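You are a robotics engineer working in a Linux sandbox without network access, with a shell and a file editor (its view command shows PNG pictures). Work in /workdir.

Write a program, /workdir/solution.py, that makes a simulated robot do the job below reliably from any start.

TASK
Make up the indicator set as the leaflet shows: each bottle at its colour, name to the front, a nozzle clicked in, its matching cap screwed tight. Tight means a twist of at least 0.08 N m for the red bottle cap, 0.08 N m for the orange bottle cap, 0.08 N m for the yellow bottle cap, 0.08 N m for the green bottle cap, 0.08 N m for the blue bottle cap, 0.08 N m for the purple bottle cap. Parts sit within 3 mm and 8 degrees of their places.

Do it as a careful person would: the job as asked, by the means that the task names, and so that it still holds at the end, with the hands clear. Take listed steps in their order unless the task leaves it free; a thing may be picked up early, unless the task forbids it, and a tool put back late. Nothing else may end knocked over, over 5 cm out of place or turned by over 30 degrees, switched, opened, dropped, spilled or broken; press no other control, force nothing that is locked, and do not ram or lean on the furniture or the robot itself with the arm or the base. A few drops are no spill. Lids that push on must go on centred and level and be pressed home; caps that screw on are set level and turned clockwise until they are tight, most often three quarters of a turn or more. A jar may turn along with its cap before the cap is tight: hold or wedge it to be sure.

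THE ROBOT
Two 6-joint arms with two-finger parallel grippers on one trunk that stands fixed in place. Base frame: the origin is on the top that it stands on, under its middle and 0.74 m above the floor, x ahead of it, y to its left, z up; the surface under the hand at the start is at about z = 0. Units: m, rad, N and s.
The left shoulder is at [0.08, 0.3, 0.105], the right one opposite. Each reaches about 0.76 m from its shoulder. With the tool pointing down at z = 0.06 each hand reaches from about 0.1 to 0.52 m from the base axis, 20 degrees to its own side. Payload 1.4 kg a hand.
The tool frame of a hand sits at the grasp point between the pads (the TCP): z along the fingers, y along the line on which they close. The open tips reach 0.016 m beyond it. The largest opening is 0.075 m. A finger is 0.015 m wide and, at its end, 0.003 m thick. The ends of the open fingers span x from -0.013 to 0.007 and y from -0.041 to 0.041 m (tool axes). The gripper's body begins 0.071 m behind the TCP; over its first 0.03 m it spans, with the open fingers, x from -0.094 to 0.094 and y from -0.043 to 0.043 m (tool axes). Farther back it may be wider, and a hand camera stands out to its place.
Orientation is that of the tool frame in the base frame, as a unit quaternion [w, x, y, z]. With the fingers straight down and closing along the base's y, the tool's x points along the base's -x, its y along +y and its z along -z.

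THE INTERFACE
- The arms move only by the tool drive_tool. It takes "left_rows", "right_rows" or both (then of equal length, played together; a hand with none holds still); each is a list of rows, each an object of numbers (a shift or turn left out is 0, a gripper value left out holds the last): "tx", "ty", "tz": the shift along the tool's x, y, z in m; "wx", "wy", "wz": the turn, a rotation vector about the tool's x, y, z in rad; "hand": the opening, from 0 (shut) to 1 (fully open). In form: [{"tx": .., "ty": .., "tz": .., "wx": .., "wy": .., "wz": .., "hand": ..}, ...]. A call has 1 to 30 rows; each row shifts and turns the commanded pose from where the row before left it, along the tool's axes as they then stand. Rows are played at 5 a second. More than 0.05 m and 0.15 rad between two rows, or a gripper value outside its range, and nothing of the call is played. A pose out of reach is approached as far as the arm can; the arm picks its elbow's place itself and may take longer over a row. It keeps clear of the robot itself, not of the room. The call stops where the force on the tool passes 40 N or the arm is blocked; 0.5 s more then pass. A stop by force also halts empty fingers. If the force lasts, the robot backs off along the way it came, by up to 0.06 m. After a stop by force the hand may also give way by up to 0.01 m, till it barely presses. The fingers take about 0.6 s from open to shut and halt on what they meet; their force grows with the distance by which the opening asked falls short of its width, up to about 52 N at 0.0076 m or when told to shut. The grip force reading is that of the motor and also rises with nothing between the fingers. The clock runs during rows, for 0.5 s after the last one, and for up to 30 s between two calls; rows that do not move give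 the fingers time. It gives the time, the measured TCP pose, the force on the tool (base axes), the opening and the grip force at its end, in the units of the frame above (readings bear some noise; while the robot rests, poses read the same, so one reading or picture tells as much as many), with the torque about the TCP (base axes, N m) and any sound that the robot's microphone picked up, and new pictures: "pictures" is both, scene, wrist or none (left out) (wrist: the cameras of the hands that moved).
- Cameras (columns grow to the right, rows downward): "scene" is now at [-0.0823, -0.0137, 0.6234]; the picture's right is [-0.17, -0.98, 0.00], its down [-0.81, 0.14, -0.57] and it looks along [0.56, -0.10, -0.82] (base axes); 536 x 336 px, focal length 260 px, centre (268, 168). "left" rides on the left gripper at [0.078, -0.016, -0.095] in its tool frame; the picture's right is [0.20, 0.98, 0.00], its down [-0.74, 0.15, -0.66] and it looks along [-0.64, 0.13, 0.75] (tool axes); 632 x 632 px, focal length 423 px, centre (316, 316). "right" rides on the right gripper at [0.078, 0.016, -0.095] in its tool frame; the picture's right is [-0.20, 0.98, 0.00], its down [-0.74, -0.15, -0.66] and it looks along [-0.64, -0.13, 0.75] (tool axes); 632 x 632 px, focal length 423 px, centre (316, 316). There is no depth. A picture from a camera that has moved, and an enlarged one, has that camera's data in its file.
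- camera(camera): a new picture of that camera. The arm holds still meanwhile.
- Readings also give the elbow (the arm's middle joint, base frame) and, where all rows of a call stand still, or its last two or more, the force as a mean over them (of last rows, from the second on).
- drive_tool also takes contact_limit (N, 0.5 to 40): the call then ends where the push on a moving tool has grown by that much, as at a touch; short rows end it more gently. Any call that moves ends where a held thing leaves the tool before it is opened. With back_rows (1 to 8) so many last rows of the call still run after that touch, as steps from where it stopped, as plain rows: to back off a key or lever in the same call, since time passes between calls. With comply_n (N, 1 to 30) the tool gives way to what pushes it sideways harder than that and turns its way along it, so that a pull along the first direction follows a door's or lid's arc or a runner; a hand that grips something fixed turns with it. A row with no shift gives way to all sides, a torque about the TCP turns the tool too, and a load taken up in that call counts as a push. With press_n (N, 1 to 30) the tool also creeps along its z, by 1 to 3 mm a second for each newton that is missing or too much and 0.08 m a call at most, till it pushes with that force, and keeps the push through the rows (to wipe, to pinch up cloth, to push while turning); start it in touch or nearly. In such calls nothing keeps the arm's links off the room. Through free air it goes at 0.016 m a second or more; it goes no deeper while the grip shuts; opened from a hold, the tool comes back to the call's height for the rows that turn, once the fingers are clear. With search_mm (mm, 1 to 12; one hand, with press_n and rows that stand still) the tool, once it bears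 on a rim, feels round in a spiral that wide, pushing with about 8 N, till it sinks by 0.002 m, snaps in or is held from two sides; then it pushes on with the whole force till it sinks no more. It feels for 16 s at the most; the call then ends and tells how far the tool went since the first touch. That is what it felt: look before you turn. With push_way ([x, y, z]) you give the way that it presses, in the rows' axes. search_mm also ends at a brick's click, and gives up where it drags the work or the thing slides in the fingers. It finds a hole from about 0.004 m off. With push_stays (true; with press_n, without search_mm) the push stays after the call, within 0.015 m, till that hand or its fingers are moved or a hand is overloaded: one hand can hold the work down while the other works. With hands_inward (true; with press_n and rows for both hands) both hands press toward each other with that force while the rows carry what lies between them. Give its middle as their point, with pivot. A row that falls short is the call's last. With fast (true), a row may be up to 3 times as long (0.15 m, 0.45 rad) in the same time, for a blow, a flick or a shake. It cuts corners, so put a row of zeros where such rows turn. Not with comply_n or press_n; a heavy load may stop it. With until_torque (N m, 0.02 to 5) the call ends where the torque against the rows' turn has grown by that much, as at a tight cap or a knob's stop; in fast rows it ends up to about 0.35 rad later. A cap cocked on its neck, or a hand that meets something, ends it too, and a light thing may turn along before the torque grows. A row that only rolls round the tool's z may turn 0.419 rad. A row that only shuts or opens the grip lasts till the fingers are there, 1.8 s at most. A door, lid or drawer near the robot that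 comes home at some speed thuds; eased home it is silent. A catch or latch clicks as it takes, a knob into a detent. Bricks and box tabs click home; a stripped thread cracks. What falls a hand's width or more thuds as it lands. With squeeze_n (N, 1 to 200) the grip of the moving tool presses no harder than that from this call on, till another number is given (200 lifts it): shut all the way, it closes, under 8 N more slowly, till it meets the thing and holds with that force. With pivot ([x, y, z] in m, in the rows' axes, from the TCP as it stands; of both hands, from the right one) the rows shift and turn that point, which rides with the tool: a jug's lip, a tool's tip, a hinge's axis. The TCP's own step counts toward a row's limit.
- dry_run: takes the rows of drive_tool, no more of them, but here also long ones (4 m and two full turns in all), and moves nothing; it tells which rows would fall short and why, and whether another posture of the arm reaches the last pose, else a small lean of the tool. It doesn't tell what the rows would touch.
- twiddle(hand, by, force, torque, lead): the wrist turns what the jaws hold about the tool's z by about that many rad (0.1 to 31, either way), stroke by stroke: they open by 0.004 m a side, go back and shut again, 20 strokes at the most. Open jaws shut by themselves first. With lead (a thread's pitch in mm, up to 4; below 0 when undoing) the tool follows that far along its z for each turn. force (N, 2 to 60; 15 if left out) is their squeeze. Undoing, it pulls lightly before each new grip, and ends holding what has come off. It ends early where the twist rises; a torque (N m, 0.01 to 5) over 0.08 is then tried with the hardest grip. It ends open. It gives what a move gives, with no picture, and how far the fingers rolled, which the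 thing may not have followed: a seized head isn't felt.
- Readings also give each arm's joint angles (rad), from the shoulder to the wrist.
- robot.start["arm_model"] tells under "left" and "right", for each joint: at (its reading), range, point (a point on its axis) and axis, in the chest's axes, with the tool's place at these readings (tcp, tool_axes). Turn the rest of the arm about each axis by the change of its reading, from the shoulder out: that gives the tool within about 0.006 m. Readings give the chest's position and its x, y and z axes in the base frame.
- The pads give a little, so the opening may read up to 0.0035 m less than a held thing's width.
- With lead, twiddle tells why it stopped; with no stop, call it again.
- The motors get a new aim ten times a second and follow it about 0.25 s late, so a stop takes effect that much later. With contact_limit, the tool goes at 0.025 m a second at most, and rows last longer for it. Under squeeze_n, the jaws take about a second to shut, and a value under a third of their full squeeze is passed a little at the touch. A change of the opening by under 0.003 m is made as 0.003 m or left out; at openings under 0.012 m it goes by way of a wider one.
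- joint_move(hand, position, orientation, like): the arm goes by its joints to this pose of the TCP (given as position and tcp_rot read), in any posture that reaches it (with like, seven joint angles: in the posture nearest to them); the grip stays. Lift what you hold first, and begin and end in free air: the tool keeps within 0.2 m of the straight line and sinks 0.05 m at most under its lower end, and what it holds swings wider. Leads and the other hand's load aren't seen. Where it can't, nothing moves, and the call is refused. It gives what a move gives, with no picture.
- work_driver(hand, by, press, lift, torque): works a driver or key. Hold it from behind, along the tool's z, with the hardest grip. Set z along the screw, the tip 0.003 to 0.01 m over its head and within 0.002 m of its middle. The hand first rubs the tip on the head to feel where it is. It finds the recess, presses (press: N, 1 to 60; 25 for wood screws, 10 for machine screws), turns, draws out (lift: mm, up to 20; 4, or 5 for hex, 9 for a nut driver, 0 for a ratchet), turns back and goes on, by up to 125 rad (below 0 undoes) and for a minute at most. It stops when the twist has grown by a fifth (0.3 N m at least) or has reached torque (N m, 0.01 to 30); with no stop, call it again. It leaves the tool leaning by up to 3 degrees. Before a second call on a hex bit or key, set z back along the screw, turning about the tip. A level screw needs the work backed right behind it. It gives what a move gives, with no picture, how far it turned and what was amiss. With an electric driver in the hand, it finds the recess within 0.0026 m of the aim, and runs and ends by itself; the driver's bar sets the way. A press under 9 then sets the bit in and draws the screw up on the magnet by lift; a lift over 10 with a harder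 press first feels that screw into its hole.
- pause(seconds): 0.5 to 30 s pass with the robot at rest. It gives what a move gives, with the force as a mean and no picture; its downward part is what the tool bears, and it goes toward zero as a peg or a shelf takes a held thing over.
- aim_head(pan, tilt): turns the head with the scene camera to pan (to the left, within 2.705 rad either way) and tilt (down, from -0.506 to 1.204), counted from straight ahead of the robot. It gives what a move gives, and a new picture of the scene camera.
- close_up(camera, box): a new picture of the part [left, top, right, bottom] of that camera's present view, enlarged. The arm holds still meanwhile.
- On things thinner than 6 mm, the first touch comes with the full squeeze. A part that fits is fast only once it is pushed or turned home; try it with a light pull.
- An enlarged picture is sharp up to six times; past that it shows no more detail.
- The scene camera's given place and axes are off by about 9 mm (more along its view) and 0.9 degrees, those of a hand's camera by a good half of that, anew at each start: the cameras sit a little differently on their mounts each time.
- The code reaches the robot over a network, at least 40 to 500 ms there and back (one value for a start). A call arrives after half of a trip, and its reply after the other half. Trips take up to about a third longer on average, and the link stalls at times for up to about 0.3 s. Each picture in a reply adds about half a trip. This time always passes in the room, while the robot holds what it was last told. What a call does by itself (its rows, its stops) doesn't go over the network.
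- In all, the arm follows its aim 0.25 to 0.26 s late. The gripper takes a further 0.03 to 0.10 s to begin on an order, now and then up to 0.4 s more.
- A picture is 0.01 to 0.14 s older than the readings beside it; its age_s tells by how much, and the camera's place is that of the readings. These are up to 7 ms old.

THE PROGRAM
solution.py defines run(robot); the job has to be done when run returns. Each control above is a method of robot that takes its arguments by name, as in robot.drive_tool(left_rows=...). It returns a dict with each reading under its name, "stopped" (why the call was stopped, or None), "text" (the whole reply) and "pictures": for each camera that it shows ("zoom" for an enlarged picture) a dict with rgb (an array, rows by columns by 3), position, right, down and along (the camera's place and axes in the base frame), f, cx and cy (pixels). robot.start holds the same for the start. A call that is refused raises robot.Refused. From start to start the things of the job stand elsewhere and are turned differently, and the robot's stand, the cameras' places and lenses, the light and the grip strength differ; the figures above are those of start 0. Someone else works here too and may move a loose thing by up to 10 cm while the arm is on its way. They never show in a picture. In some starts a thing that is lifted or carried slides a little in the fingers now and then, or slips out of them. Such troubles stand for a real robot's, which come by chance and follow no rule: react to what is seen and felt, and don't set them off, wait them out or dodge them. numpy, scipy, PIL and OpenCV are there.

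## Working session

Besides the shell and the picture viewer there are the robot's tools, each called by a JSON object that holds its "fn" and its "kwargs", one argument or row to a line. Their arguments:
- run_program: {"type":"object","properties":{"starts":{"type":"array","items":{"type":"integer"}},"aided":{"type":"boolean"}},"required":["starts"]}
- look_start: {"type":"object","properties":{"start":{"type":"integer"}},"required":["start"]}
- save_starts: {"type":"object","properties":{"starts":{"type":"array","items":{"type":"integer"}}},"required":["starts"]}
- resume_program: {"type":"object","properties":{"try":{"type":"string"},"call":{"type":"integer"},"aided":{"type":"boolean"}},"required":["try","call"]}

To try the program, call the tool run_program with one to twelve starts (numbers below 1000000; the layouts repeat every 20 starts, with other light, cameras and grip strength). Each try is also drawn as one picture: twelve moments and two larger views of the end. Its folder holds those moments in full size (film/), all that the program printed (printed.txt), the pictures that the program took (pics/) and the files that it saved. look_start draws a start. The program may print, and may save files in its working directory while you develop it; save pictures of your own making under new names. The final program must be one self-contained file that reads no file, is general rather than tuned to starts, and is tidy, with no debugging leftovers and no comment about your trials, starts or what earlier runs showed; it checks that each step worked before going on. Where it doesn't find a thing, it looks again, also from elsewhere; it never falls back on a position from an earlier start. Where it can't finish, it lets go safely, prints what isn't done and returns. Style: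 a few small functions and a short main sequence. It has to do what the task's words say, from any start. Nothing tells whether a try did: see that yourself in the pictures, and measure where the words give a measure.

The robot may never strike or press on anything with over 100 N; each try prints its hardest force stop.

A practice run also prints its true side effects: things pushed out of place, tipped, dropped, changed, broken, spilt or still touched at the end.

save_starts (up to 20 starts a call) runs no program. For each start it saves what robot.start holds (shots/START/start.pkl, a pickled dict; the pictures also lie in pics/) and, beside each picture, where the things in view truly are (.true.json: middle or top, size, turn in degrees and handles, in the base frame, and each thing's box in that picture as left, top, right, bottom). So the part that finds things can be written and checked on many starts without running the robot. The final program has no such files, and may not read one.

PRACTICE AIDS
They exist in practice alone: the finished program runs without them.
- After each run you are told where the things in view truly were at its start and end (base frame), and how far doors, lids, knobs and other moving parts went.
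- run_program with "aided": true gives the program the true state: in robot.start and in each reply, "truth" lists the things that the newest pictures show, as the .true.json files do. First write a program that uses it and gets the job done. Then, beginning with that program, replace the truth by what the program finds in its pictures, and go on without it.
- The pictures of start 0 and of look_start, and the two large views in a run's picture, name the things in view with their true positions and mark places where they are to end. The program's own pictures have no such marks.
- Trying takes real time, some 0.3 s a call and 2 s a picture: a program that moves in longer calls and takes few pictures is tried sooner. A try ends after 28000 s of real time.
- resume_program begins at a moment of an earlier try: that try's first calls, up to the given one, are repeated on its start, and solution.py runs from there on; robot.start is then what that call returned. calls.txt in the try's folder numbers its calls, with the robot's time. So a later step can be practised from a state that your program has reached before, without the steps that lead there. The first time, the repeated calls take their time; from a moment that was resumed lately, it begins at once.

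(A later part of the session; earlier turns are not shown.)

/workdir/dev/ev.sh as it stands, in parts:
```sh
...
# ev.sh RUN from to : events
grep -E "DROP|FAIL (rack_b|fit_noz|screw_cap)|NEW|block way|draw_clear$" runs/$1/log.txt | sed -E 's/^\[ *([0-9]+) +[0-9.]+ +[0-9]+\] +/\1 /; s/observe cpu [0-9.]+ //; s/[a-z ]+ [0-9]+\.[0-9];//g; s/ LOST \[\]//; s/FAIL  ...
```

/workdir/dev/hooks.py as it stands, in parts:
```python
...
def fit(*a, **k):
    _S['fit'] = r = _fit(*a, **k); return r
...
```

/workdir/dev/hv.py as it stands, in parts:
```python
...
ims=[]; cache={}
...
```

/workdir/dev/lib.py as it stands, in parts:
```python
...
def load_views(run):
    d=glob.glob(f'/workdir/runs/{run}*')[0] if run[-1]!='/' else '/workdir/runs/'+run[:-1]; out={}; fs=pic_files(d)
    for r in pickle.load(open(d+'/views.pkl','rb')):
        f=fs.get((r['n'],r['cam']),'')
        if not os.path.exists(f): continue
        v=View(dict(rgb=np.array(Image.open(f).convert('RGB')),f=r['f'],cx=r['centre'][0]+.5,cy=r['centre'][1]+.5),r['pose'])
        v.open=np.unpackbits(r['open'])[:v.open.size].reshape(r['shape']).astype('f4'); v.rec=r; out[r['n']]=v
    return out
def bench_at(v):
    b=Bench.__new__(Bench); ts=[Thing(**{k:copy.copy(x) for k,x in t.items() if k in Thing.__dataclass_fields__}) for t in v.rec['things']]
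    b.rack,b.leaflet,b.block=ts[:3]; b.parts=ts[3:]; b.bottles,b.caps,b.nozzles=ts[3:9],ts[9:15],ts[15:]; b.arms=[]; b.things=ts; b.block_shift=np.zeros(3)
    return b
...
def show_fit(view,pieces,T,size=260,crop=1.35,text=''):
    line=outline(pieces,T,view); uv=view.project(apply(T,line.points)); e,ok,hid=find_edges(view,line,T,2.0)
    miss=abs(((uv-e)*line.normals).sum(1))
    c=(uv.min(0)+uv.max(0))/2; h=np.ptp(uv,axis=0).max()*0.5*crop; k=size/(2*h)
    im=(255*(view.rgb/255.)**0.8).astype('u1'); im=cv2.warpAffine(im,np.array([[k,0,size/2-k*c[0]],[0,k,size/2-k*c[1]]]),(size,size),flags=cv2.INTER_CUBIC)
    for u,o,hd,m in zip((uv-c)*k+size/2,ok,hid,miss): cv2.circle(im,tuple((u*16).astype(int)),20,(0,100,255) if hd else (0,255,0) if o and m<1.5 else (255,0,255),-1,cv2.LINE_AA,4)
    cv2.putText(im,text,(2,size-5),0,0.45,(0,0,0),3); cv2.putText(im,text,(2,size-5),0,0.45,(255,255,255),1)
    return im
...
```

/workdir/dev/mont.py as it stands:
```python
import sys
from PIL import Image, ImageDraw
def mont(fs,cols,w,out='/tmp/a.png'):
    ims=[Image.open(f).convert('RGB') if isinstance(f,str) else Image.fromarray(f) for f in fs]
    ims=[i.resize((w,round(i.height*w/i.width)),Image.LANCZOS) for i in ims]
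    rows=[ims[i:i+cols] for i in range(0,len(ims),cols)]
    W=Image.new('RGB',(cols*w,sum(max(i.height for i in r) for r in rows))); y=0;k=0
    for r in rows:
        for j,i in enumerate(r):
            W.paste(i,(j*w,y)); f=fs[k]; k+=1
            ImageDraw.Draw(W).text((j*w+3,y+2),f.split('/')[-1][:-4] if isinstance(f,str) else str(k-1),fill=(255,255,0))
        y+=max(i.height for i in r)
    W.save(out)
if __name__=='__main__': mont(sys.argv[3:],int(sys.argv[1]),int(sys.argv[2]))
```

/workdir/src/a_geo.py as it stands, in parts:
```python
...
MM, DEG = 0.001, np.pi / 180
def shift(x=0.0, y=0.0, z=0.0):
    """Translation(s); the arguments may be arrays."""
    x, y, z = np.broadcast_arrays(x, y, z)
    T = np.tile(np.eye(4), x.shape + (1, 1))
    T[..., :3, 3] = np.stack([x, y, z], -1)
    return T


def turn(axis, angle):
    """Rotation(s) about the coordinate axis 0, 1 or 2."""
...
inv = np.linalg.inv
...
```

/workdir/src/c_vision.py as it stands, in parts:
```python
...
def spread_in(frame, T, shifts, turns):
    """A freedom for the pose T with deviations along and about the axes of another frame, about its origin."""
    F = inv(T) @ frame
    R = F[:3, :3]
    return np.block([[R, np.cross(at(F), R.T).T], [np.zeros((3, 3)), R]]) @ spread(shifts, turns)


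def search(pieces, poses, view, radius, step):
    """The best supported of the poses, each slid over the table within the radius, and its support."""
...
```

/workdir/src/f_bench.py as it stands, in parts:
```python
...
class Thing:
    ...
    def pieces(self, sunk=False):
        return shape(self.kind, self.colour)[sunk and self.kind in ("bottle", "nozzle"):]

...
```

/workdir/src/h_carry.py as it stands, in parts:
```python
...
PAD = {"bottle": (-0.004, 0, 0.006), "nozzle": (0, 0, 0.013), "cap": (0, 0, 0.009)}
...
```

```bash
cd /workdir && for f in runs/01[5-9]*/log.txt runs/02[0-69]*/log.txt runs/031*/log.txt; do awk -v f=${f#runs/} '/ plan /{p=$0} /held thing left/{sub(/^\[[^]]*\] +/,"",p); l=$0; sub(/ F \[.*/,"",l); sub(/ +[0-9.]+ +[0-9]+\] +call drive_tool/,"",l); print f, l, "|", substr(p,1,60)}' $f; done | sed 's/\/log.txt//' | cut -c1-200; echo; cat runs/02[5-69]*/log.txt runs/031*/log.txt | grep -E " plan [a-z]+ cap" | grep -E "l(8|9)[0-9]\.[0-9]\) \[" | grep -oE "l1[0-9][0-9]\.[0-9]\) spot" | sort | uniq -c
```

```text
018_start21 [ 308 right {} tool (371.7,-235.9,113.1 h104 l159.8) w0.0 | plan nozzle (428.2,-233.4,7.5 h136 l90.0) [0. 0. 0. 0.] righ
018_start21 [ 436 right {} tool (285.7,28.0,153.0 h-121 l169.8) w0.0 | plan orange cap (443.9,-351.5,0.0 h-1 l0.0) [0. 0. 0. 0.] ri
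029_start65 [ 328 left {} tool (410.1,32.1,87.5 h151 l171.6) w0.0 | plan nozzle (417.7,26.1,8.0 h1 l0.0) [0. 0. 0. 0.] left cost
031_start80 [ 605 right {} tool (160.8,-450.7,80.3 h29 l145.0) w6.4 | plan green cap (177.6,-440.1,12.5 h-150 l90.0) [0. 0. 0. 0.]
031_start96 [ 498 right {'contact_limit': 5} tool (277.6,-419.6,67.1 h151 l134.5) w0.0 | plan green cap (146.4,-439.7,12.5 h-150 l90.0) [0. 0. 0. 0.]

     19 l140.0) spot
     11 l145.0) spot
      7 l150.0) spot
      1 l157.8) spot
      1 l160.0) spot
      1 l176.9) spot
     16 l180.0) spot
```

```bash
cd /workdir && cat dev/hv.py; cat > /tmp/f20.py <<'E'
import sys; sys.path.insert(0,'/workdir/dev')
from lib import *
V=load_views('031_start80/'); ims=[]
for n in (195,201,592,780):
    v=V[n]; b=bench_at(v); part=b.things[v.rec['load']]; tool=v.rec['tool']; pieces=part.pieces(); pads = tool @ shift(*PAD[part.kind])
    ims.append(show_fit(v,pieces,part.pose,380,1.7,str(n)))
    poses = [(slide,swing,shift(z=-slide * MM) @ pads @ turn(1, swing * DEG) @ inv(pads) @ part.pose) for slide in np.arange(-9,25,3) for swing in np.arange(-24, 25, 6)]
    T,s=search(pieces,[p[2] for p in poses],v,0,0.002)
    f=fit(pieces, T, [v], spread_in(pads, T, [1.5, 0.5, 2.5], [1, 4, 1]), 3 * MM)
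    print(n,[p[:2] for p in poses if np.allclose(p[2],T)],s,f.score,f.shown); ims.append(show_fit(v,pieces,f.pose,380,1.7,'new'))
mont(ims,4,380)
E
python3 /tmp/f20.py
```

```text
"hv.py RUN:n ... : enlarged views of the held part with its measured hold"
import sys; sys.path.insert(0,'/workdir/dev')
from lib import *
ims=[]; cache={}
for a in sys.argv[1:]:
    run,n=a.split(':'); V=cache.setdefault(run,None) or load_views(run+'/'); cache[run]=V; v=V[int(n)]; b=bench_at(v)
    if v.rec['load']:
        t=b.things[v.rec['load']]; arm=Arm(None,v.rec['cam']); arm.correction=np.eye(4); arm.correction=v.rec['tool']@inv(arm.tool); arm.load=t; arm.hold=inv(arm.tool)@t.pose
        ims.append(show_fit(v,shape('nozzle','shaded') if t.kind=='nozzle' else t.pieces(),t.pose,320,2.2,a+' before')); measure_hold(arm,v)
        ims.append(show_fit(v,shape('nozzle','shaded') if t.kind=='nozzle' else t.pieces(),t.pose,320,2.2,'after'))
    else:
        im=np.ascontiguousarray(draw(v,[(t.pieces(),t.pose) for t in b.things if t.pose is not None and t is not b.leaflet])); cv2.putText(im,a[-9:],(5,620),0,1.1,(255,255,0),2); ims.append(im)
mont(ims,4,320)
195 [(np.int64(12), np.int64(-12))] 0.6679133098749263 0.34497816593886466 0.6074270557029179
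201 [(np.int64(18), np.int64(-18))] 0.6711716311418282 0.5555555555555558 0.5467289719626166
592 [(np.int64(-3), np.int64(24))] 0.5482867780114408 0.43478260869565216 0.5111111111111111
780 [(np.int64(0), np.int64(12))] 0.41663173409003046 0.45 0.4444444444444444
```

View /tmp/a.png

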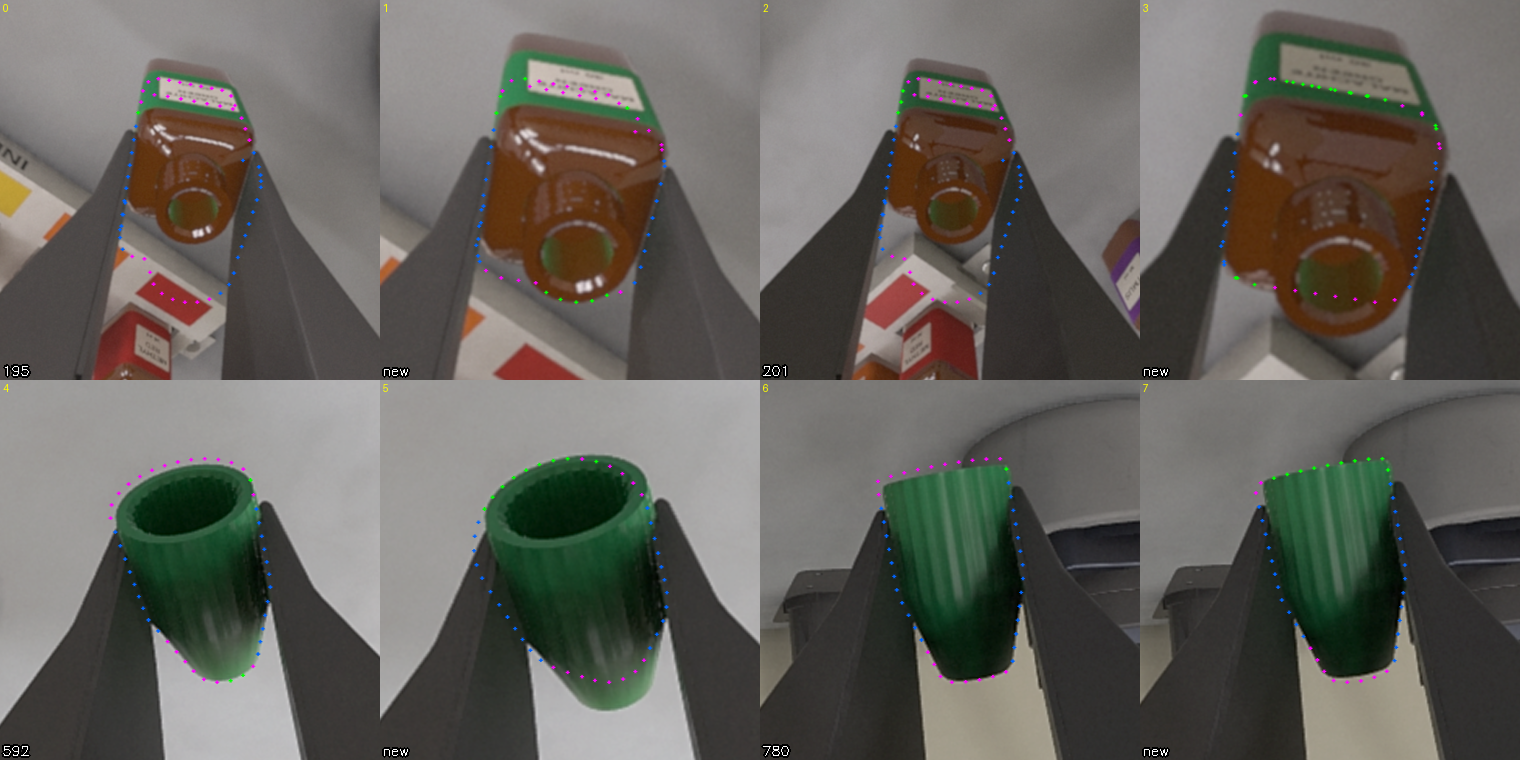

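```bash
cd /workdir && wc -l src/*.py && awk 'length>120' src/*.py | head; cat dev/build.sh; cat src/a_geo.py src/b_shapes.py
```

```text
  127 src/a_geo.py
   76 src/b_shapes.py
  257 src/c_vision.py
   62 src/d_room.py
  258 src/e_arm.py
  335 src/f_bench.py
  143 src/g_look.py
  367 src/h_carry.py
  216 src/i_steps.py
   13 src/z_main.py
 1854 total
#!/bin/sh
# build.sh [experiment file]
cd /workdir; cat src/*.py dev/hooks.py $1 > solution.py; python3 -m py_compile solution.py && wc -l solution.py
"""Make up the indicator set: bottles into the rack, nozzles into the bottles, caps screwed on.

Poses are 4x4 matrices in the base frame. A part's frame has its origin under its middle and z along
its axis; a bottle's name faces its -x. The parts' outlines are fitted to the camera pictures, the arms
are calibrated on the rack, and every grip and every fitting is checked before the next step.
"""
import copy
import itertools
from contextlib import suppress
from dataclasses import dataclass, field

import cv2
import numpy as np
from scipy.optimize import least_squares, linear_sum_assignment
from scipy.spatial.transform import Rotation

# ---------------------------------------------------------------- geometry

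X, Y, Z = np.eye(3)
MM, DEG = 0.001, np.pi / 180


def shift(x=0.0, y=0.0, z=0.0):
    """Translation(s); the arguments may be arrays."""
    x, y, z = np.broadcast_arrays(x, y, z)
    T = np.tile(np.eye(4), x.shape + (1, 1))
    T[..., :3, 3] = np.stack([x, y, z], -1)
    return T


def turn(axis, angle):
    """Rotation(s) about the coordinate axis 0, 1 or 2."""
    T = np.tile(np.eye(4), np.shape(angle) + (1, 1))
    i, j = (axis + 1) % 3, (axis + 2) % 3
    T[..., i, i] = T[..., j, j] = np.cos(angle)
    T[..., j, i], T[..., i, j] = np.sin(angle), -np.sin(angle)
    return T


def twist(d):
    """The pose of a shift d[:3] with a rotation vector d[3:]."""
    T = shift(*d[:3])
    T[:3, :3] = cv2.Rodrigues(np.array(d[3:6], float))[0]
    return T


def untwist(T):
    return np.concatenate([T[..., :3, 3], Rotation.from_matrix(T[..., :3, :3]).as_rotvec()], -1)


def apply(T, points):
    return points @ np.swapaxes(T[..., :3, :3], -1, -2) + T[..., None, :3, 3]


def unit(v):
    return v / (np.linalg.norm(v, axis=-1, keepdims=True) + 1e-12)


def ramp(value, low, high):
    return np.clip((value - low) / (high - low), 0, 1)


def at(T):
    return T[..., :3, 3]


def apart(A, B):
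    return np.linalg.norm(at(A) - at(B), axis=-1)


def lean(T):
    return np.arccos(np.clip(T[..., 2, 2], -1, 1))


def heading(v):
    return np.arctan2(v[..., 1], v[..., 0])


inv = np.linalg.inv
DOWN = turn(1, np.pi)

# ---------------------------------------------------------------- arm kinematics

SIDE = {"left": 1, "right": -1}
UPPER_ARM, FOREARM, FOREARM_BEND, WRIST = 0.264, 0.2522, 0.2404, 0.074
SHOULDER, HAND = shift(0.02, 0, 0.105), shift(0.044, 0, 0.1663)
JOINT_LOW = np.array([-1.9, -1.2, 0.3, -1.535, -1.3, -2.059])
JOINT_HIGH = np.array([1.9, 1.9, 3.0, 1.535, 1.3, 2.059])


def arm_base(side):
    return shift(0.06, 0.3 * SIDE[side])


def arm_frames(side, q):
    """Frames of shoulder, elbow, wrist, hand and TCP for joint angles q (..., 6)."""
    shoulder = arm_base(side) @ turn(2, q[..., 0]) @ SHOULDER @ turn(1, q[..., 1])
    elbow = shoulder @ shift(z=UPPER_ARM) @ turn(1, q[..., 2] - FOREARM_BEND)
    wrist = elbow @ shift(z=FOREARM) @ turn(1, q[..., 3] + FOREARM_BEND)
    hand = wrist @ shift(z=WRIST) @ turn(0, q[..., 4]) @ turn(2, q[..., 5])
    return shoulder, elbow, wrist, hand, hand @ HAND


def forward(side, q):
    return arm_frames(side, q)[-1]


def inverse(side, T):
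    """Joint angles for TCP poses; NaN out of reach."""
    hand = inv(arm_base(side)) @ T @ inv(HAND)
    yaw = heading(at(hand))
    hand = inv(SHOULDER) @ turn(2, -yaw) @ hand
    pitch = np.arctan2(hand[..., 0, 2], hand[..., 2, 2]) % (2 * np.pi)
    swing = -np.arcsin(np.clip(hand[..., 1, 2], -1, 1))
    roll = heading((turn(0, -swing) @ turn(1, -pitch) @ hand)[..., :3, 0])
    r, z = hand[..., 0, 3] - WRIST * np.sin(pitch), hand[..., 2, 3] - WRIST * np.cos(pitch)
    cosine = (r * r + z * z - UPPER_ARM ** 2 - FOREARM ** 2) / (2 * UPPER_ARM * FOREARM)
    bend = np.arccos(np.where(abs(cosine) < 1, cosine, np.nan))
    upper = np.arctan2(r, z) - np.arctan2(FOREARM * np.sin(bend), UPPER_ARM + FOREARM * cosine)
    elbow = bend + FOREARM_BEND
    return np.stack([yaw, upper, elbow, pitch - upper - elbow, swing, roll], -1)


def joint_room(q):
    """The angle left to the nearest joint limit."""
    return np.nan_to_num(np.minimum(q - JOINT_LOW, JOINT_HIGH - q).min(-1), nan=-1)


# ---------------------------------------------------------------- the things' shapes

COLOURS = ["red", "orange", "yellow", "green", "blue", "purple"]
HUES = {"red": (1, 9), "orange": (21, 8), "yellow": (46, 10), "green": (142, 28), "blue": (221, 16),
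        "purple": (277, 22), "amber": (13, 20), "wood": (30, 8)}  # hue and its spread, degrees
RACK_TOP, SOCKET_FLOOR, SOCKET_PITCH = 0.022, 0.005, 0.058
BLOCK_TOP, HOLE_PITCH = 0.016, 0.045
BOTTLE_TOP, STEM = 0.076, 0.008
WIDTH = {"bottle": 0.032, "nozzle": 0.015, "cap": 0.025}
HEIGHT = {"bottle": BOTTLE_TOP, "nozzle": 0.031, "cap": 0.040}
SEAT = {"bottle": 0, "nozzle": BOTTLE_TOP - STEM, "cap": 0.064}  # a part's height in the set, over the socket's floor
RESTING = {"bottle": 0, "nozzle": 0.005, "cap": 0.007}  # how much higher it sits while it is loose
LEAFLET_LEAN = turn(1, 27 * DEG)


@dataclass
class Piece:
    """A convex piece of a thing, told from its surroundings by one feature of the picture."""
    corners: np.ndarray
    feature: str
    normal: np.ndarray = None  # a flat piece shows only from this side
    weight: float = 1.0
    rim: str = None  # the feature to go by where the piece's edge is that of the whole thing


def rings(*profile):
    a = np.linspace(0, 2 * np.pi, 40, endpoint=False)
    return np.vstack([np.c_[r * np.cos(a), r * np.sin(a), 0 * a + z] for r, z in profile]) * MM


def squares(*profile):
    """Squares with rounded corners, from (half width, corner radius, height) in mm."""
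    a = np.repeat(np.arange(4), 5) * np.pi / 2
    b = a + np.tile(np.linspace(0, np.pi / 2, 5), 4)
    corner = np.sqrt(2) * np.c_[np.cos(a + np.pi / 4), np.sin(a + np.pi / 4)]
    return np.vstack([np.c_[corner * (h - r) + r * np.c_[np.cos(b), np.sin(b)], 0 * a + z]
                      for h, r, z in profile]) * MM


def box(xs, ys, zs):
    return np.array(list(itertools.product(xs, ys, zs))) * MM


def shape(kind, colour=None):
    if kind == "bottle":
        rim = colour + "|amber"
        return [Piece(squares((15.5, 5, 0), (15.5, 5, 17.3)), "amber", None, 0.4, rim),
                Piece(squares((16, 5, 17.3), (16, 5, 52)), "vivid " + colour, None, 1, rim),
                Piece(squares((15.8, 5, 52), (15.6, 5, 54.7), (8, 8, 63)), "amber", None, 0.4, rim),
                Piece(rings((8.8, 63), (8.8, 76)), "amber", None, 0.9, rim)]
    if kind == "cap":
        return [Piece(rings((12.6, 0), (12.6, 21.7), (7.1, 40)), "vivid " + colour)]
    if kind == "nozzle":
        return [Piece(rings(*profile), colour or "light")
                for profile in ([(5.4, 0), (5.7, 8)], [(7.6, 8), (7.6, 16.5)], [(4.6, 16.5), (1.5, 31)])]
    if kind == "block":
        return [Piece(box([-20, 20], [-135, 135], [0, 16]), "wood")]
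    if kind == "leaflet":
        return [Piece(box([0], [-210, 210], [0, 297]), "paper", -X)]
    top = [RACK_TOP / MM]
    tags = [Piece(box([-44, -24], (2.5 - i) * SOCKET_PITCH / MM + np.array([-20, 20]), top), c, Z)
            for i, c in enumerate(COLOURS)]
    return tags + [Piece(box([-48, 26], [-178, 178], top), "light", Z, 0.5)]


FINGER_EDGE = np.array([[-39.8, 0, -30], [-17.2, 0, 2.8], [-5.4, 0, 16], [5.2, 0, 16], [6.2, 2.4, 15.9],
                        [7.4, 6.6, -12.8], [8.5, 16.7, -40]]) * MM


def finger_pieces(opening):
    """Both fingers in the tool frame, each as its tip and its root."""
    tip = np.vstack([FINGER_EDGE[1:6], np.array([[-27.9, 0, -12.8], [7.4, 0, -12.8]]) * MM])
    root = np.vstack([tip[-3:], np.array([[-63.9, 0, -65], [9.5, 26, -65], [9.5, 0, -65]]) * MM])
    return [Piece((part + Y * opening / 2) * [1, s, 1], "dark") for s in (1, -1) for part in (tip, root)]
```

```bash
cd /workdir && cat src/c_vision.py src/d_room.py
```

```text
# ---------------------------------------------------------------- fitting outlines to pictures

def picture_pose(picture):
    T = shift(*picture["position"])
    T[:3, :3] = Rotation.from_matrix(np.array([picture[k] for k in ("right", "down", "along")]).T).as_matrix()
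    return T


class View:
    """A picture with the pose of its camera, and a mask of what is open to view in it."""

    def __init__(self, picture, pose):
        self.rgb = np.asarray(picture["rgb"], np.float32)
        self.pose, self.f = pose, picture["f"]
        self.centre = np.array([picture["cx"], picture["cy"]]) - 0.5
        self.open = np.ones(self.rgb.shape[:2], np.float32)
        self.features = {}

    def project(self, points):
        p = (points - at(self.pose)) @ self.pose[:3, :3]
        return p[..., :2] / np.maximum(p[..., 2:], 1e-3) * self.f + self.centre

    def on_level(self, uv, z):
        """Where the rays through the pixels uv meet the height z."""
        ray = np.append((uv - self.centre) / self.f, np.ones(np.shape(uv)[:-1] + (1,)), -1) @ self.pose[:3, :3].T
        return at(self.pose) + ray * (z - self.pose[2, 3]) / np.minimum(ray[..., 2:], -1e-3)

    def pixels_per_m(self, T):
        return self.f / max((at(T) - at(self.pose)) @ self.pose[:3, 2], 0.02)

    def without(self, bodies, margin=2):
        """This view with convex bodies, each given by its corners, masked out."""
        view = copy.copy(self)
        view.open = self.open.copy()
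        for corners in bodies:
            ahead = corners[(corners - at(self.pose)) @ self.pose[:3, 2] > 0.02]
            if len(ahead):
                hull = cv2.convexHull(self.project(ahead).astype(np.int32))
                cv2.fillConvexPoly(view.open, hull, 0)
                cv2.polylines(view.open, [hull], True, 0, 2 * margin)
        return view

    def feature(self, name):
        """An image that is higher by about 1 on a piece with this feature than beside it."""
        if name not in self.features:
            self.features[name] = self.make_feature(name).astype(np.float32)
        return self.features[name]

    def make_feature(self, name):
        if "|" in name:
            return np.maximum(*map(self.feature, name.split("|")))
        smooth = cv2.GaussianBlur(self.rgb, (0, 0), 0.8)
        if name == "hsv":
            return cv2.cvtColor(smooth, cv2.COLOR_RGB2HSV)
        if name in ("dark", "shaded"):
            return -np.log(smooth.min(2) + 8) / (0.4 if name == "dark" else 0.2)
        hue, saturation, value = np.moveaxis(self.feature("hsv"), -1, 0)
        if name == "light":
            return np.log(np.maximum(smooth.min(2), 40)) / 0.2
        if name == "paper":
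            return cv2.morphologyEx(self.feature("light"), cv2.MORPH_CLOSE, np.ones((9, 9)))
        middle, spread = HUES[name.split()[-1]]
        match = np.exp(-(((hue - middle + 180) % 360 - 180) / spread) ** 4) * ramp(value * saturation, 8, 18)
        if name == "vivid orange":  # of the hue of the glass, which is duller
            return match * np.minimum(value * saturation / 40, 3)
        return match * (ramp(saturation, 0.15, 0.35) if name == "amber" else ramp(saturation, 0.25, 0.45))


def sample(image, uv):
    """Bilinear samples of an image at pixels uv (..., 2); zero outside it."""
    flat = np.clip(uv, -99, 9999).reshape(-1, 2).astype(np.float32)
    maps = np.pad(flat, ((0, -len(flat) % 256 + 256), (0, 0))).reshape(-1, 256, 2)
    values = cv2.remap(image, maps, None, cv2.INTER_LINEAR)
    return values.reshape((-1,) + image.shape[2:])[:len(flat)].reshape(uv.shape[:-1] + image.shape[2:])


@dataclass
class Outline:
    points: np.ndarray  # in the thing's frame
    normals: np.ndarray  # outward, in the picture
    features: np.ndarray
    weights: np.ndarray


def outline(pieces, T, view, count=40):
    """Points along the visible outlines of a thing's pieces at the pose T."""
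    eye = at(inv(T) @ view.pose)
    hulls = []
    for piece in pieces:
        if piece.normal is None or unit(eye - piece.corners.mean(0)) @ piece.normal > 0.1:
            uv = view.project(apply(T, piece.corners))
            order = cv2.convexHull(uv.astype(np.float32), returnPoints=False)[:, 0]
            order = np.append(order, order[0])
            step = np.diff(uv[order], axis=0)
            hulls.append((piece, order, uv[order], step, unit(step[:, ::-1] * [1, -1])))
    parts = [(np.zeros((0, 3)), np.zeros((0, 2)), np.zeros(0, object), np.zeros(0))]
    for piece, order, uv, step, normals in hulls:
        length = np.append(0, np.cumsum(np.linalg.norm(step, axis=1)))
        n = int(count * np.clip(np.ptp(piece.corners, axis=0).max() / 0.035, 0.6, 4))
        place = np.interp((np.arange(n) + 0.5) / n * length[-1], length, np.arange(len(length)))
        i = np.minimum(place.astype(int), len(step) - 1)
        points = piece.corners[order[i]] + np.diff(piece.corners[order], axis=0)[i] * (place - i)[:, None]
        normal, keep = normals[i], np.ones(n, bool)
        features, weights = np.full(n, piece.rim or piece.feature, object), np.full(n, piece.weight)
        beyond = view.project(apply(T, points)) + normal * [[[1]], [[4]]]
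        for other, _, other_uv, _, other_normals in hulls:
            if other is piece or other.normal is not None:
                continue
            inside, well_inside = ((beyond[:, :, None] - other_uv[:-1]) * other_normals).sum(3).max(2) < 0
            mine, its = piece.corners[:, 2].mean(), other.corners[:, 2].mean()
            if other.feature == piece.feature or (its - mine) * (eye[2] - (its + mine) / 2) > 0:
                keep &= ~inside
                continue
            keep &= well_inside | ~inside
            plainer = max(piece, other, key=lambda p: p.weight)
            features[inside], weights[inside] = plainer.feature, plainer.weight
            normal[inside] = normals[i][inside] * (1 if plainer is piece else -1)
        parts.append((points[keep], normal[keep], features[keep], weights[keep]))
    return Outline(*map(np.concatenate, zip(*parts)))


def contrasts(view, line, uv, band):
    """How much more of each outline point's feature lies inside the pixels uv (points, n, 2) than outside,
    and whether both sides are open to view. A shaded thing may be lighter or darker than what is behind it."""
    sides = uv + band * np.array([-1, 1])[:, None, None, None] * line.normals[:, None]
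    contrast = np.zeros(uv.shape[:-1], np.float32)
    for name in set(line.features):
        inner, outer = sample(view.feature(name), sides[:, line.features == name])
        contrast[line.features == name] = abs(inner - outer) if name == "shaded" else inner - outer
    return np.clip(contrast, -0.3, 1), (sample(view.open, sides) > 0.99).all(0)


def support(view, line, T, shifts, band):
    """How well the picture shows the outline at T moved by each of the shifts: up to 1."""
    contrast, shown = contrasts(view, line, view.project(apply(T, line.points)[:, None] + shifts), band)
    weight = line.weights[:, None] * shown
    return (contrast * weight).sum(0) / np.maximum(weight.sum(0), 0.6 * line.weights.sum() + 1e-6)


def find_edges(view, line, T, reach):
    """The edge within reach pixels of each outline point: its pixel, and whether it is found or hidden."""
    uv = view.project(apply(T, line.points))
    steps = np.arange(-reach - 2, reach + 2.1, 0.5)
    track = uv[:, None] + line.normals[:, None] * steps[:, None]
    along = line.normals[:, None, ::-1] * [1, -1]
    colours = sum(sample(view.rgb, track + k * along) for k in (-1, 0, 1)) / 3
    slope = np.linalg.norm(np.gradient(cv2.GaussianBlur(colours, (5, 1), 0), axis=1), axis=2)
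    contrast, shown = contrasts(view, line, track, 2)
    contrast = contrast.clip(0) * shown * (abs(steps) <= reach)
    peak = (slope >= np.roll(slope, 1, 1)) & (slope >= np.roll(slope, -1, 1))
    best = (np.sqrt(slope) * peak * contrast / (1 + (steps / reach) ** 2)).argmax(1).clip(1, len(steps) - 2)
    rows = np.arange(len(uv))
    a, b, c = (slope[rows, best + k] for k in (-1, 0, 1))
    offset = steps[best] + 0.5 * np.clip((c - a) / (2 * (2 * b - a - c) + 1e-6), -1, 1)
    hidden = ~shown[:, len(steps) // 2]
    return uv + line.normals * offset[:, None], (contrast[rows, best] > 0.25) & ~hidden, hidden


@dataclass
class Fit:
    pose: np.ndarray
    score: float  # the share of the visible outline that lies on an edge
    shown: float  # the share of the outline that is visible
    information: np.ndarray = None


def fit(pieces, T, views, freedom, reach=4 * MM, tracer=outline):
    """Refine the pose T on the views' edges. The columns of freedom are its likely twists."""
    x = np.zeros(freedom.shape[1])
    for narrowing in (1, 0.7, 0.45, 0.3, 0.15, 0.1):
        pose, found = T @ twist(freedom @ x), []
        for view in views:
            line = tracer(pieces, pose, view)
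            pixels = float(np.clip(np.ceil(reach * narrowing * view.pixels_per_m(pose)), 2, 40))
            if len(line.points):
                found.append((view, line, *find_edges(view, line, pose, pixels), pixels))
        if not found:
            return Fit(T, 0, 0)
        weights = np.concatenate([line.weights * ok for _, line, _, ok, _, _ in found])
        scale = np.concatenate([np.full(len(ok), max(pixels / 4, 0.6)) for _, _, _, ok, _, pixels in found])

        def misses(x):
            moved = T @ twist(freedom @ x)
            return np.concatenate([((view.project(apply(moved, line.points)) - edges) * line.normals).sum(1)
                                   for view, line, edges, *_ in found])

        for _ in range(3):
            miss = misses(x)
            J = np.array([misses(x + 1e-3 * e) - miss for e in np.eye(len(x))]).T / 1e-3
            w = weights / (1 + (miss / scale) ** 2) ** 2 / (3 * scale) ** 2
            information = J.T @ (J * w[:, None])
            x = x - np.linalg.solve(information + np.eye(len(x)), J.T @ (miss * w) + x)
    everything = np.concatenate([line.weights for _, line, *_ in found])
    visible = everything[~np.concatenate([hidden for *_, hidden, _ in found])].sum()
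    score = weights[abs(misses(x)) < max(1.5, 0.6 * MM * views[0].pixels_per_m(pose))].sum() / max(visible, 1)
    return Fit(T @ twist(freedom @ x), score, visible / everything.sum(), information)


def spread(shifts, turns):
    """A freedom with these deviations along (mm) and about (degrees) a thing's own axes."""
    return np.diag(np.r_[np.broadcast_to(shifts, 3) * MM, np.broadcast_to(turns, 3) * DEG])


def spread_in(frame, T, shifts, turns):
    """A freedom for the pose T with deviations along and about the axes of another frame, about its origin."""
    F = inv(T) @ frame
    R = F[:3, :3]
    return np.block([[R, np.cross(at(F), R.T).T], [np.zeros((3, 3)), R]]) @ spread(shifts, turns)


def search(pieces, poses, view, radius, step):
    """The best supported of the poses, each slid over the table within the radius, and its support."""
    grid = np.arange(-radius, radius + 1e-6, step)
    shifts = np.array([(x, y, 0) for x in grid for y in grid])
    best = (-1, poses[0])
    for T in poses:
        line = outline(pieces, T, view, 20)
        if len(line.points):
            scores = support(view, line, T, shifts, max(1.5, 0.8 * step * view.pixels_per_m(T)))
            if scores.max() > best[0]:
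                best = (scores.max(), shift(*shifts[scores.argmax()]) @ T)
    return best[::-1]


def finger_outline(opening, T, view):
    """The long edges that the fingers show to their own hand's camera."""
    points, normals = [], []
    for s, (i, n) in itertools.product((1, -1), [(0, 24), (1, 8), (3, 3), (4, 14), (5, 14)]):
        ends = (FINGER_EDGE[i:i + 2] + Y * opening / 2) * [1, s, 1]
        points.append(np.linspace(*ends, n + 4)[2:-2])
        a, b = view.project(apply(T, ends))
        normals.append(np.tile(unit(b - a)[::-1] * [s, -s], (n, 1)))
    points = np.vstack(points)
    return Outline(points, np.vstack(normals), np.full(len(points), "dark"), np.ones(len(points)))


def nominal_mount(side):
    """The pose of a hand's camera in its tool frame, as built."""
    s = SIDE[side]
    right, along = unit(np.array([0.2027 * s, 0.9792, 0])), unit(np.array([-0.643, 0.1331 * s, 0.7542]))
    T = shift(0.078, -0.016 * s, -0.0955)
    T[:3, :3] = np.array([right, np.cross(along, right), along]).T
    return T


def fit_mount(side, pictures, opening):
    """Where a hand's camera really sits, from the fingers in its pictures."""
    views = [View(picture, nominal_mount(side)) for picture in pictures]
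    line, middle = finger_outline(opening, np.eye(4), views[0]), np.zeros(3)
    for step in (3 * MM, 1.5 * MM, 0.7 * MM):
        shifts = middle + np.array(list(itertools.product(range(-7, 8), repeat=3))) * step
        middle = shifts[sum(support(v, line, np.eye(4), shifts, step * 3000) for v in views).argmax()]
    T = shift(*middle)
    found = fit(opening, T, views, spread_in(nominal_mount(side), T, 5, 0.4), 3 * MM, finger_outline)
    return Fit(inv(found.pose) @ nominal_mount(side), found.score, found.shown)



# ---------------------------------------------------------------- the room that things and arms take

# Upright prisms as x range, y range, z range and corner radius in mm. The tops that the fingers work on
# lie a little low. The rack is screwed to the middle of its bench, so it also carries the bench's bounds.
PRISMS = {"bottle": [(-16, 16, -16, 16, 0, 58, 5), (-9, 9, -9, 9, 0, 70, 9)],
          "nozzle": [(-8, 8, -8, 8, 0, 16, 8), (-4, 4, -4, 4, 0, 31, 4)],
          "cap": [(-13, 13, -13, 13, 0, 27, 13), (-11, 11, -11, 11, 0, 40, 11)],
          "block": [(-20, 20, -135, 135, 0, 11, 0)],
          "leaflet": [(-12, 150, -220, 220, -100, 305, 0)],
          "rack": [(-48, 26, -190, 190, 0, 21, 0), (-999, 999, 575, 999, 0, 999, 0),
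                   (-999, 999, -999, -640, 0, 999, 0), (450, 999, -999, 999, 0, 999, 0)],
          "pole": [(-55, 55, -55, 55, 0, 700, 55)],
          "arm foot": [(-45, 45, -45, 45, 0, 140, 45), (-48, 48, -112, 112, 0, 38, 0)],
          "parked arm": [(-60, 340, -80, 80, 125, 500, 50)]}
PART_BALLS = {"bottle": [(0, 0, 17, 19), (0, 0, 42, 20), (0, 0, 67, 11)],
              "nozzle": [(0, 0, 5, 5), (0, 0, 12, 8), (0, 0, 26, 4)],
              "cap": [(0, 0, 12, 13), (0, 0, 30, 10)]}
FINGER_BALLS = np.array([(x, r, z, r) for z, r, low, n in [(14.7, 1.3, -5, 2), (5, 2, -13, 3), (-6, 3, -20, 3),
                                                           (-18, 4.5, -27, 4), (-32, 7.5, -34, 4), (-52, 12, -43, 3)]
                         for x in np.linspace(low, 6 - z / 20 - r, n)]) * MM
BODY_BALLS = np.array([(x, y, -86, 19) for x in (-80, -50, -20, 5) for y in (-33, 0, 33)]
                      + [(-86, y, -62, 13) for y in (-32, -11, 11, 32)] + [(-62, y, -60, 13) for y in (-32, 32)]
                      + [(40, 0, -118, 25), (-44, 0, -130, 42), (-44, 0, -170, 42)]) * MM


def balls_at(T, balls):
    """Balls (n, 4) as centre and radius, moved to the poses T."""
    centres = apply(T, balls[:, :3])
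    return np.concatenate([centres, np.broadcast_to(balls[:, 3:], centres.shape[:-1] + (1,))], -1)


def hand_balls(side, opening):
    fingers = FINGER_BALLS + [0, opening / 2, 0, 0]
    camera = [0.08, -0.016 * SIDE[side], -0.1, 0.028]
    return np.vstack([fingers, fingers * [1, -1, 1, 1], BODY_BALLS, camera])


def link_balls(shoulder, elbow, wrist):
    upper = [(0, 0, 0.185, 0.045), (0, 0, UPPER_ARM, 0.06)]
    fore = [(0, 0, z, 0.042) for z in (0.08, 0.14, 0.2)]
    joints = [(0, 0, 0, 0.045), (-0.057, 0, 0.078, 0.046), (0.01, 0, 0.065, 0.045)]
    return np.concatenate([balls_at(frame, np.array(balls))
                           for frame, balls in ((shoulder, upper), (elbow, fore), (wrist, joints))], -2)


def clearance(balls, obstacles, enough=0.05, table=True):
    """The least gap between each set of balls (..., n, 4) and the obstacles, given as kind and pose."""
    flat = balls.reshape(-1, 4)
    gaps = np.minimum(flat[:, 2] - flat[:, 3] + (3 * MM if table else enough), enough)
    low, high = (np.ascontiguousarray((flat[:, :3] + s * (flat[:, 3:] + enough)).T) for s in (-1, 1))
    for kind, pose in obstacles:
        for prism in PRISMS[kind]:
            ends = apply(pose, box(prism[0:2], prism[2:4], prism[4:6]))
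            near = np.flatnonzero(((low < ends.max(0)[:, None]) & (high > ends.min(0)[:, None])).all(0))
            bounds, corner = np.reshape(prism[:6], (3, 2)) * MM, prism[6] * MM
            out = abs(apply(inv(pose), flat[near, :3]) - bounds.mean(1)) - np.ptp(bounds, axis=1) / 2
            aside = np.linalg.norm(np.maximum(out[:, :2] + corner, 0), axis=1) - corner
            gap = np.hypot(np.maximum(aside, 0), np.maximum(out[:, 2], 0)) - flat[near, 3]
            gaps[near] = np.minimum(gaps[near], gap)
    return gaps.reshape(balls.shape[:-1]).min(-1)
```

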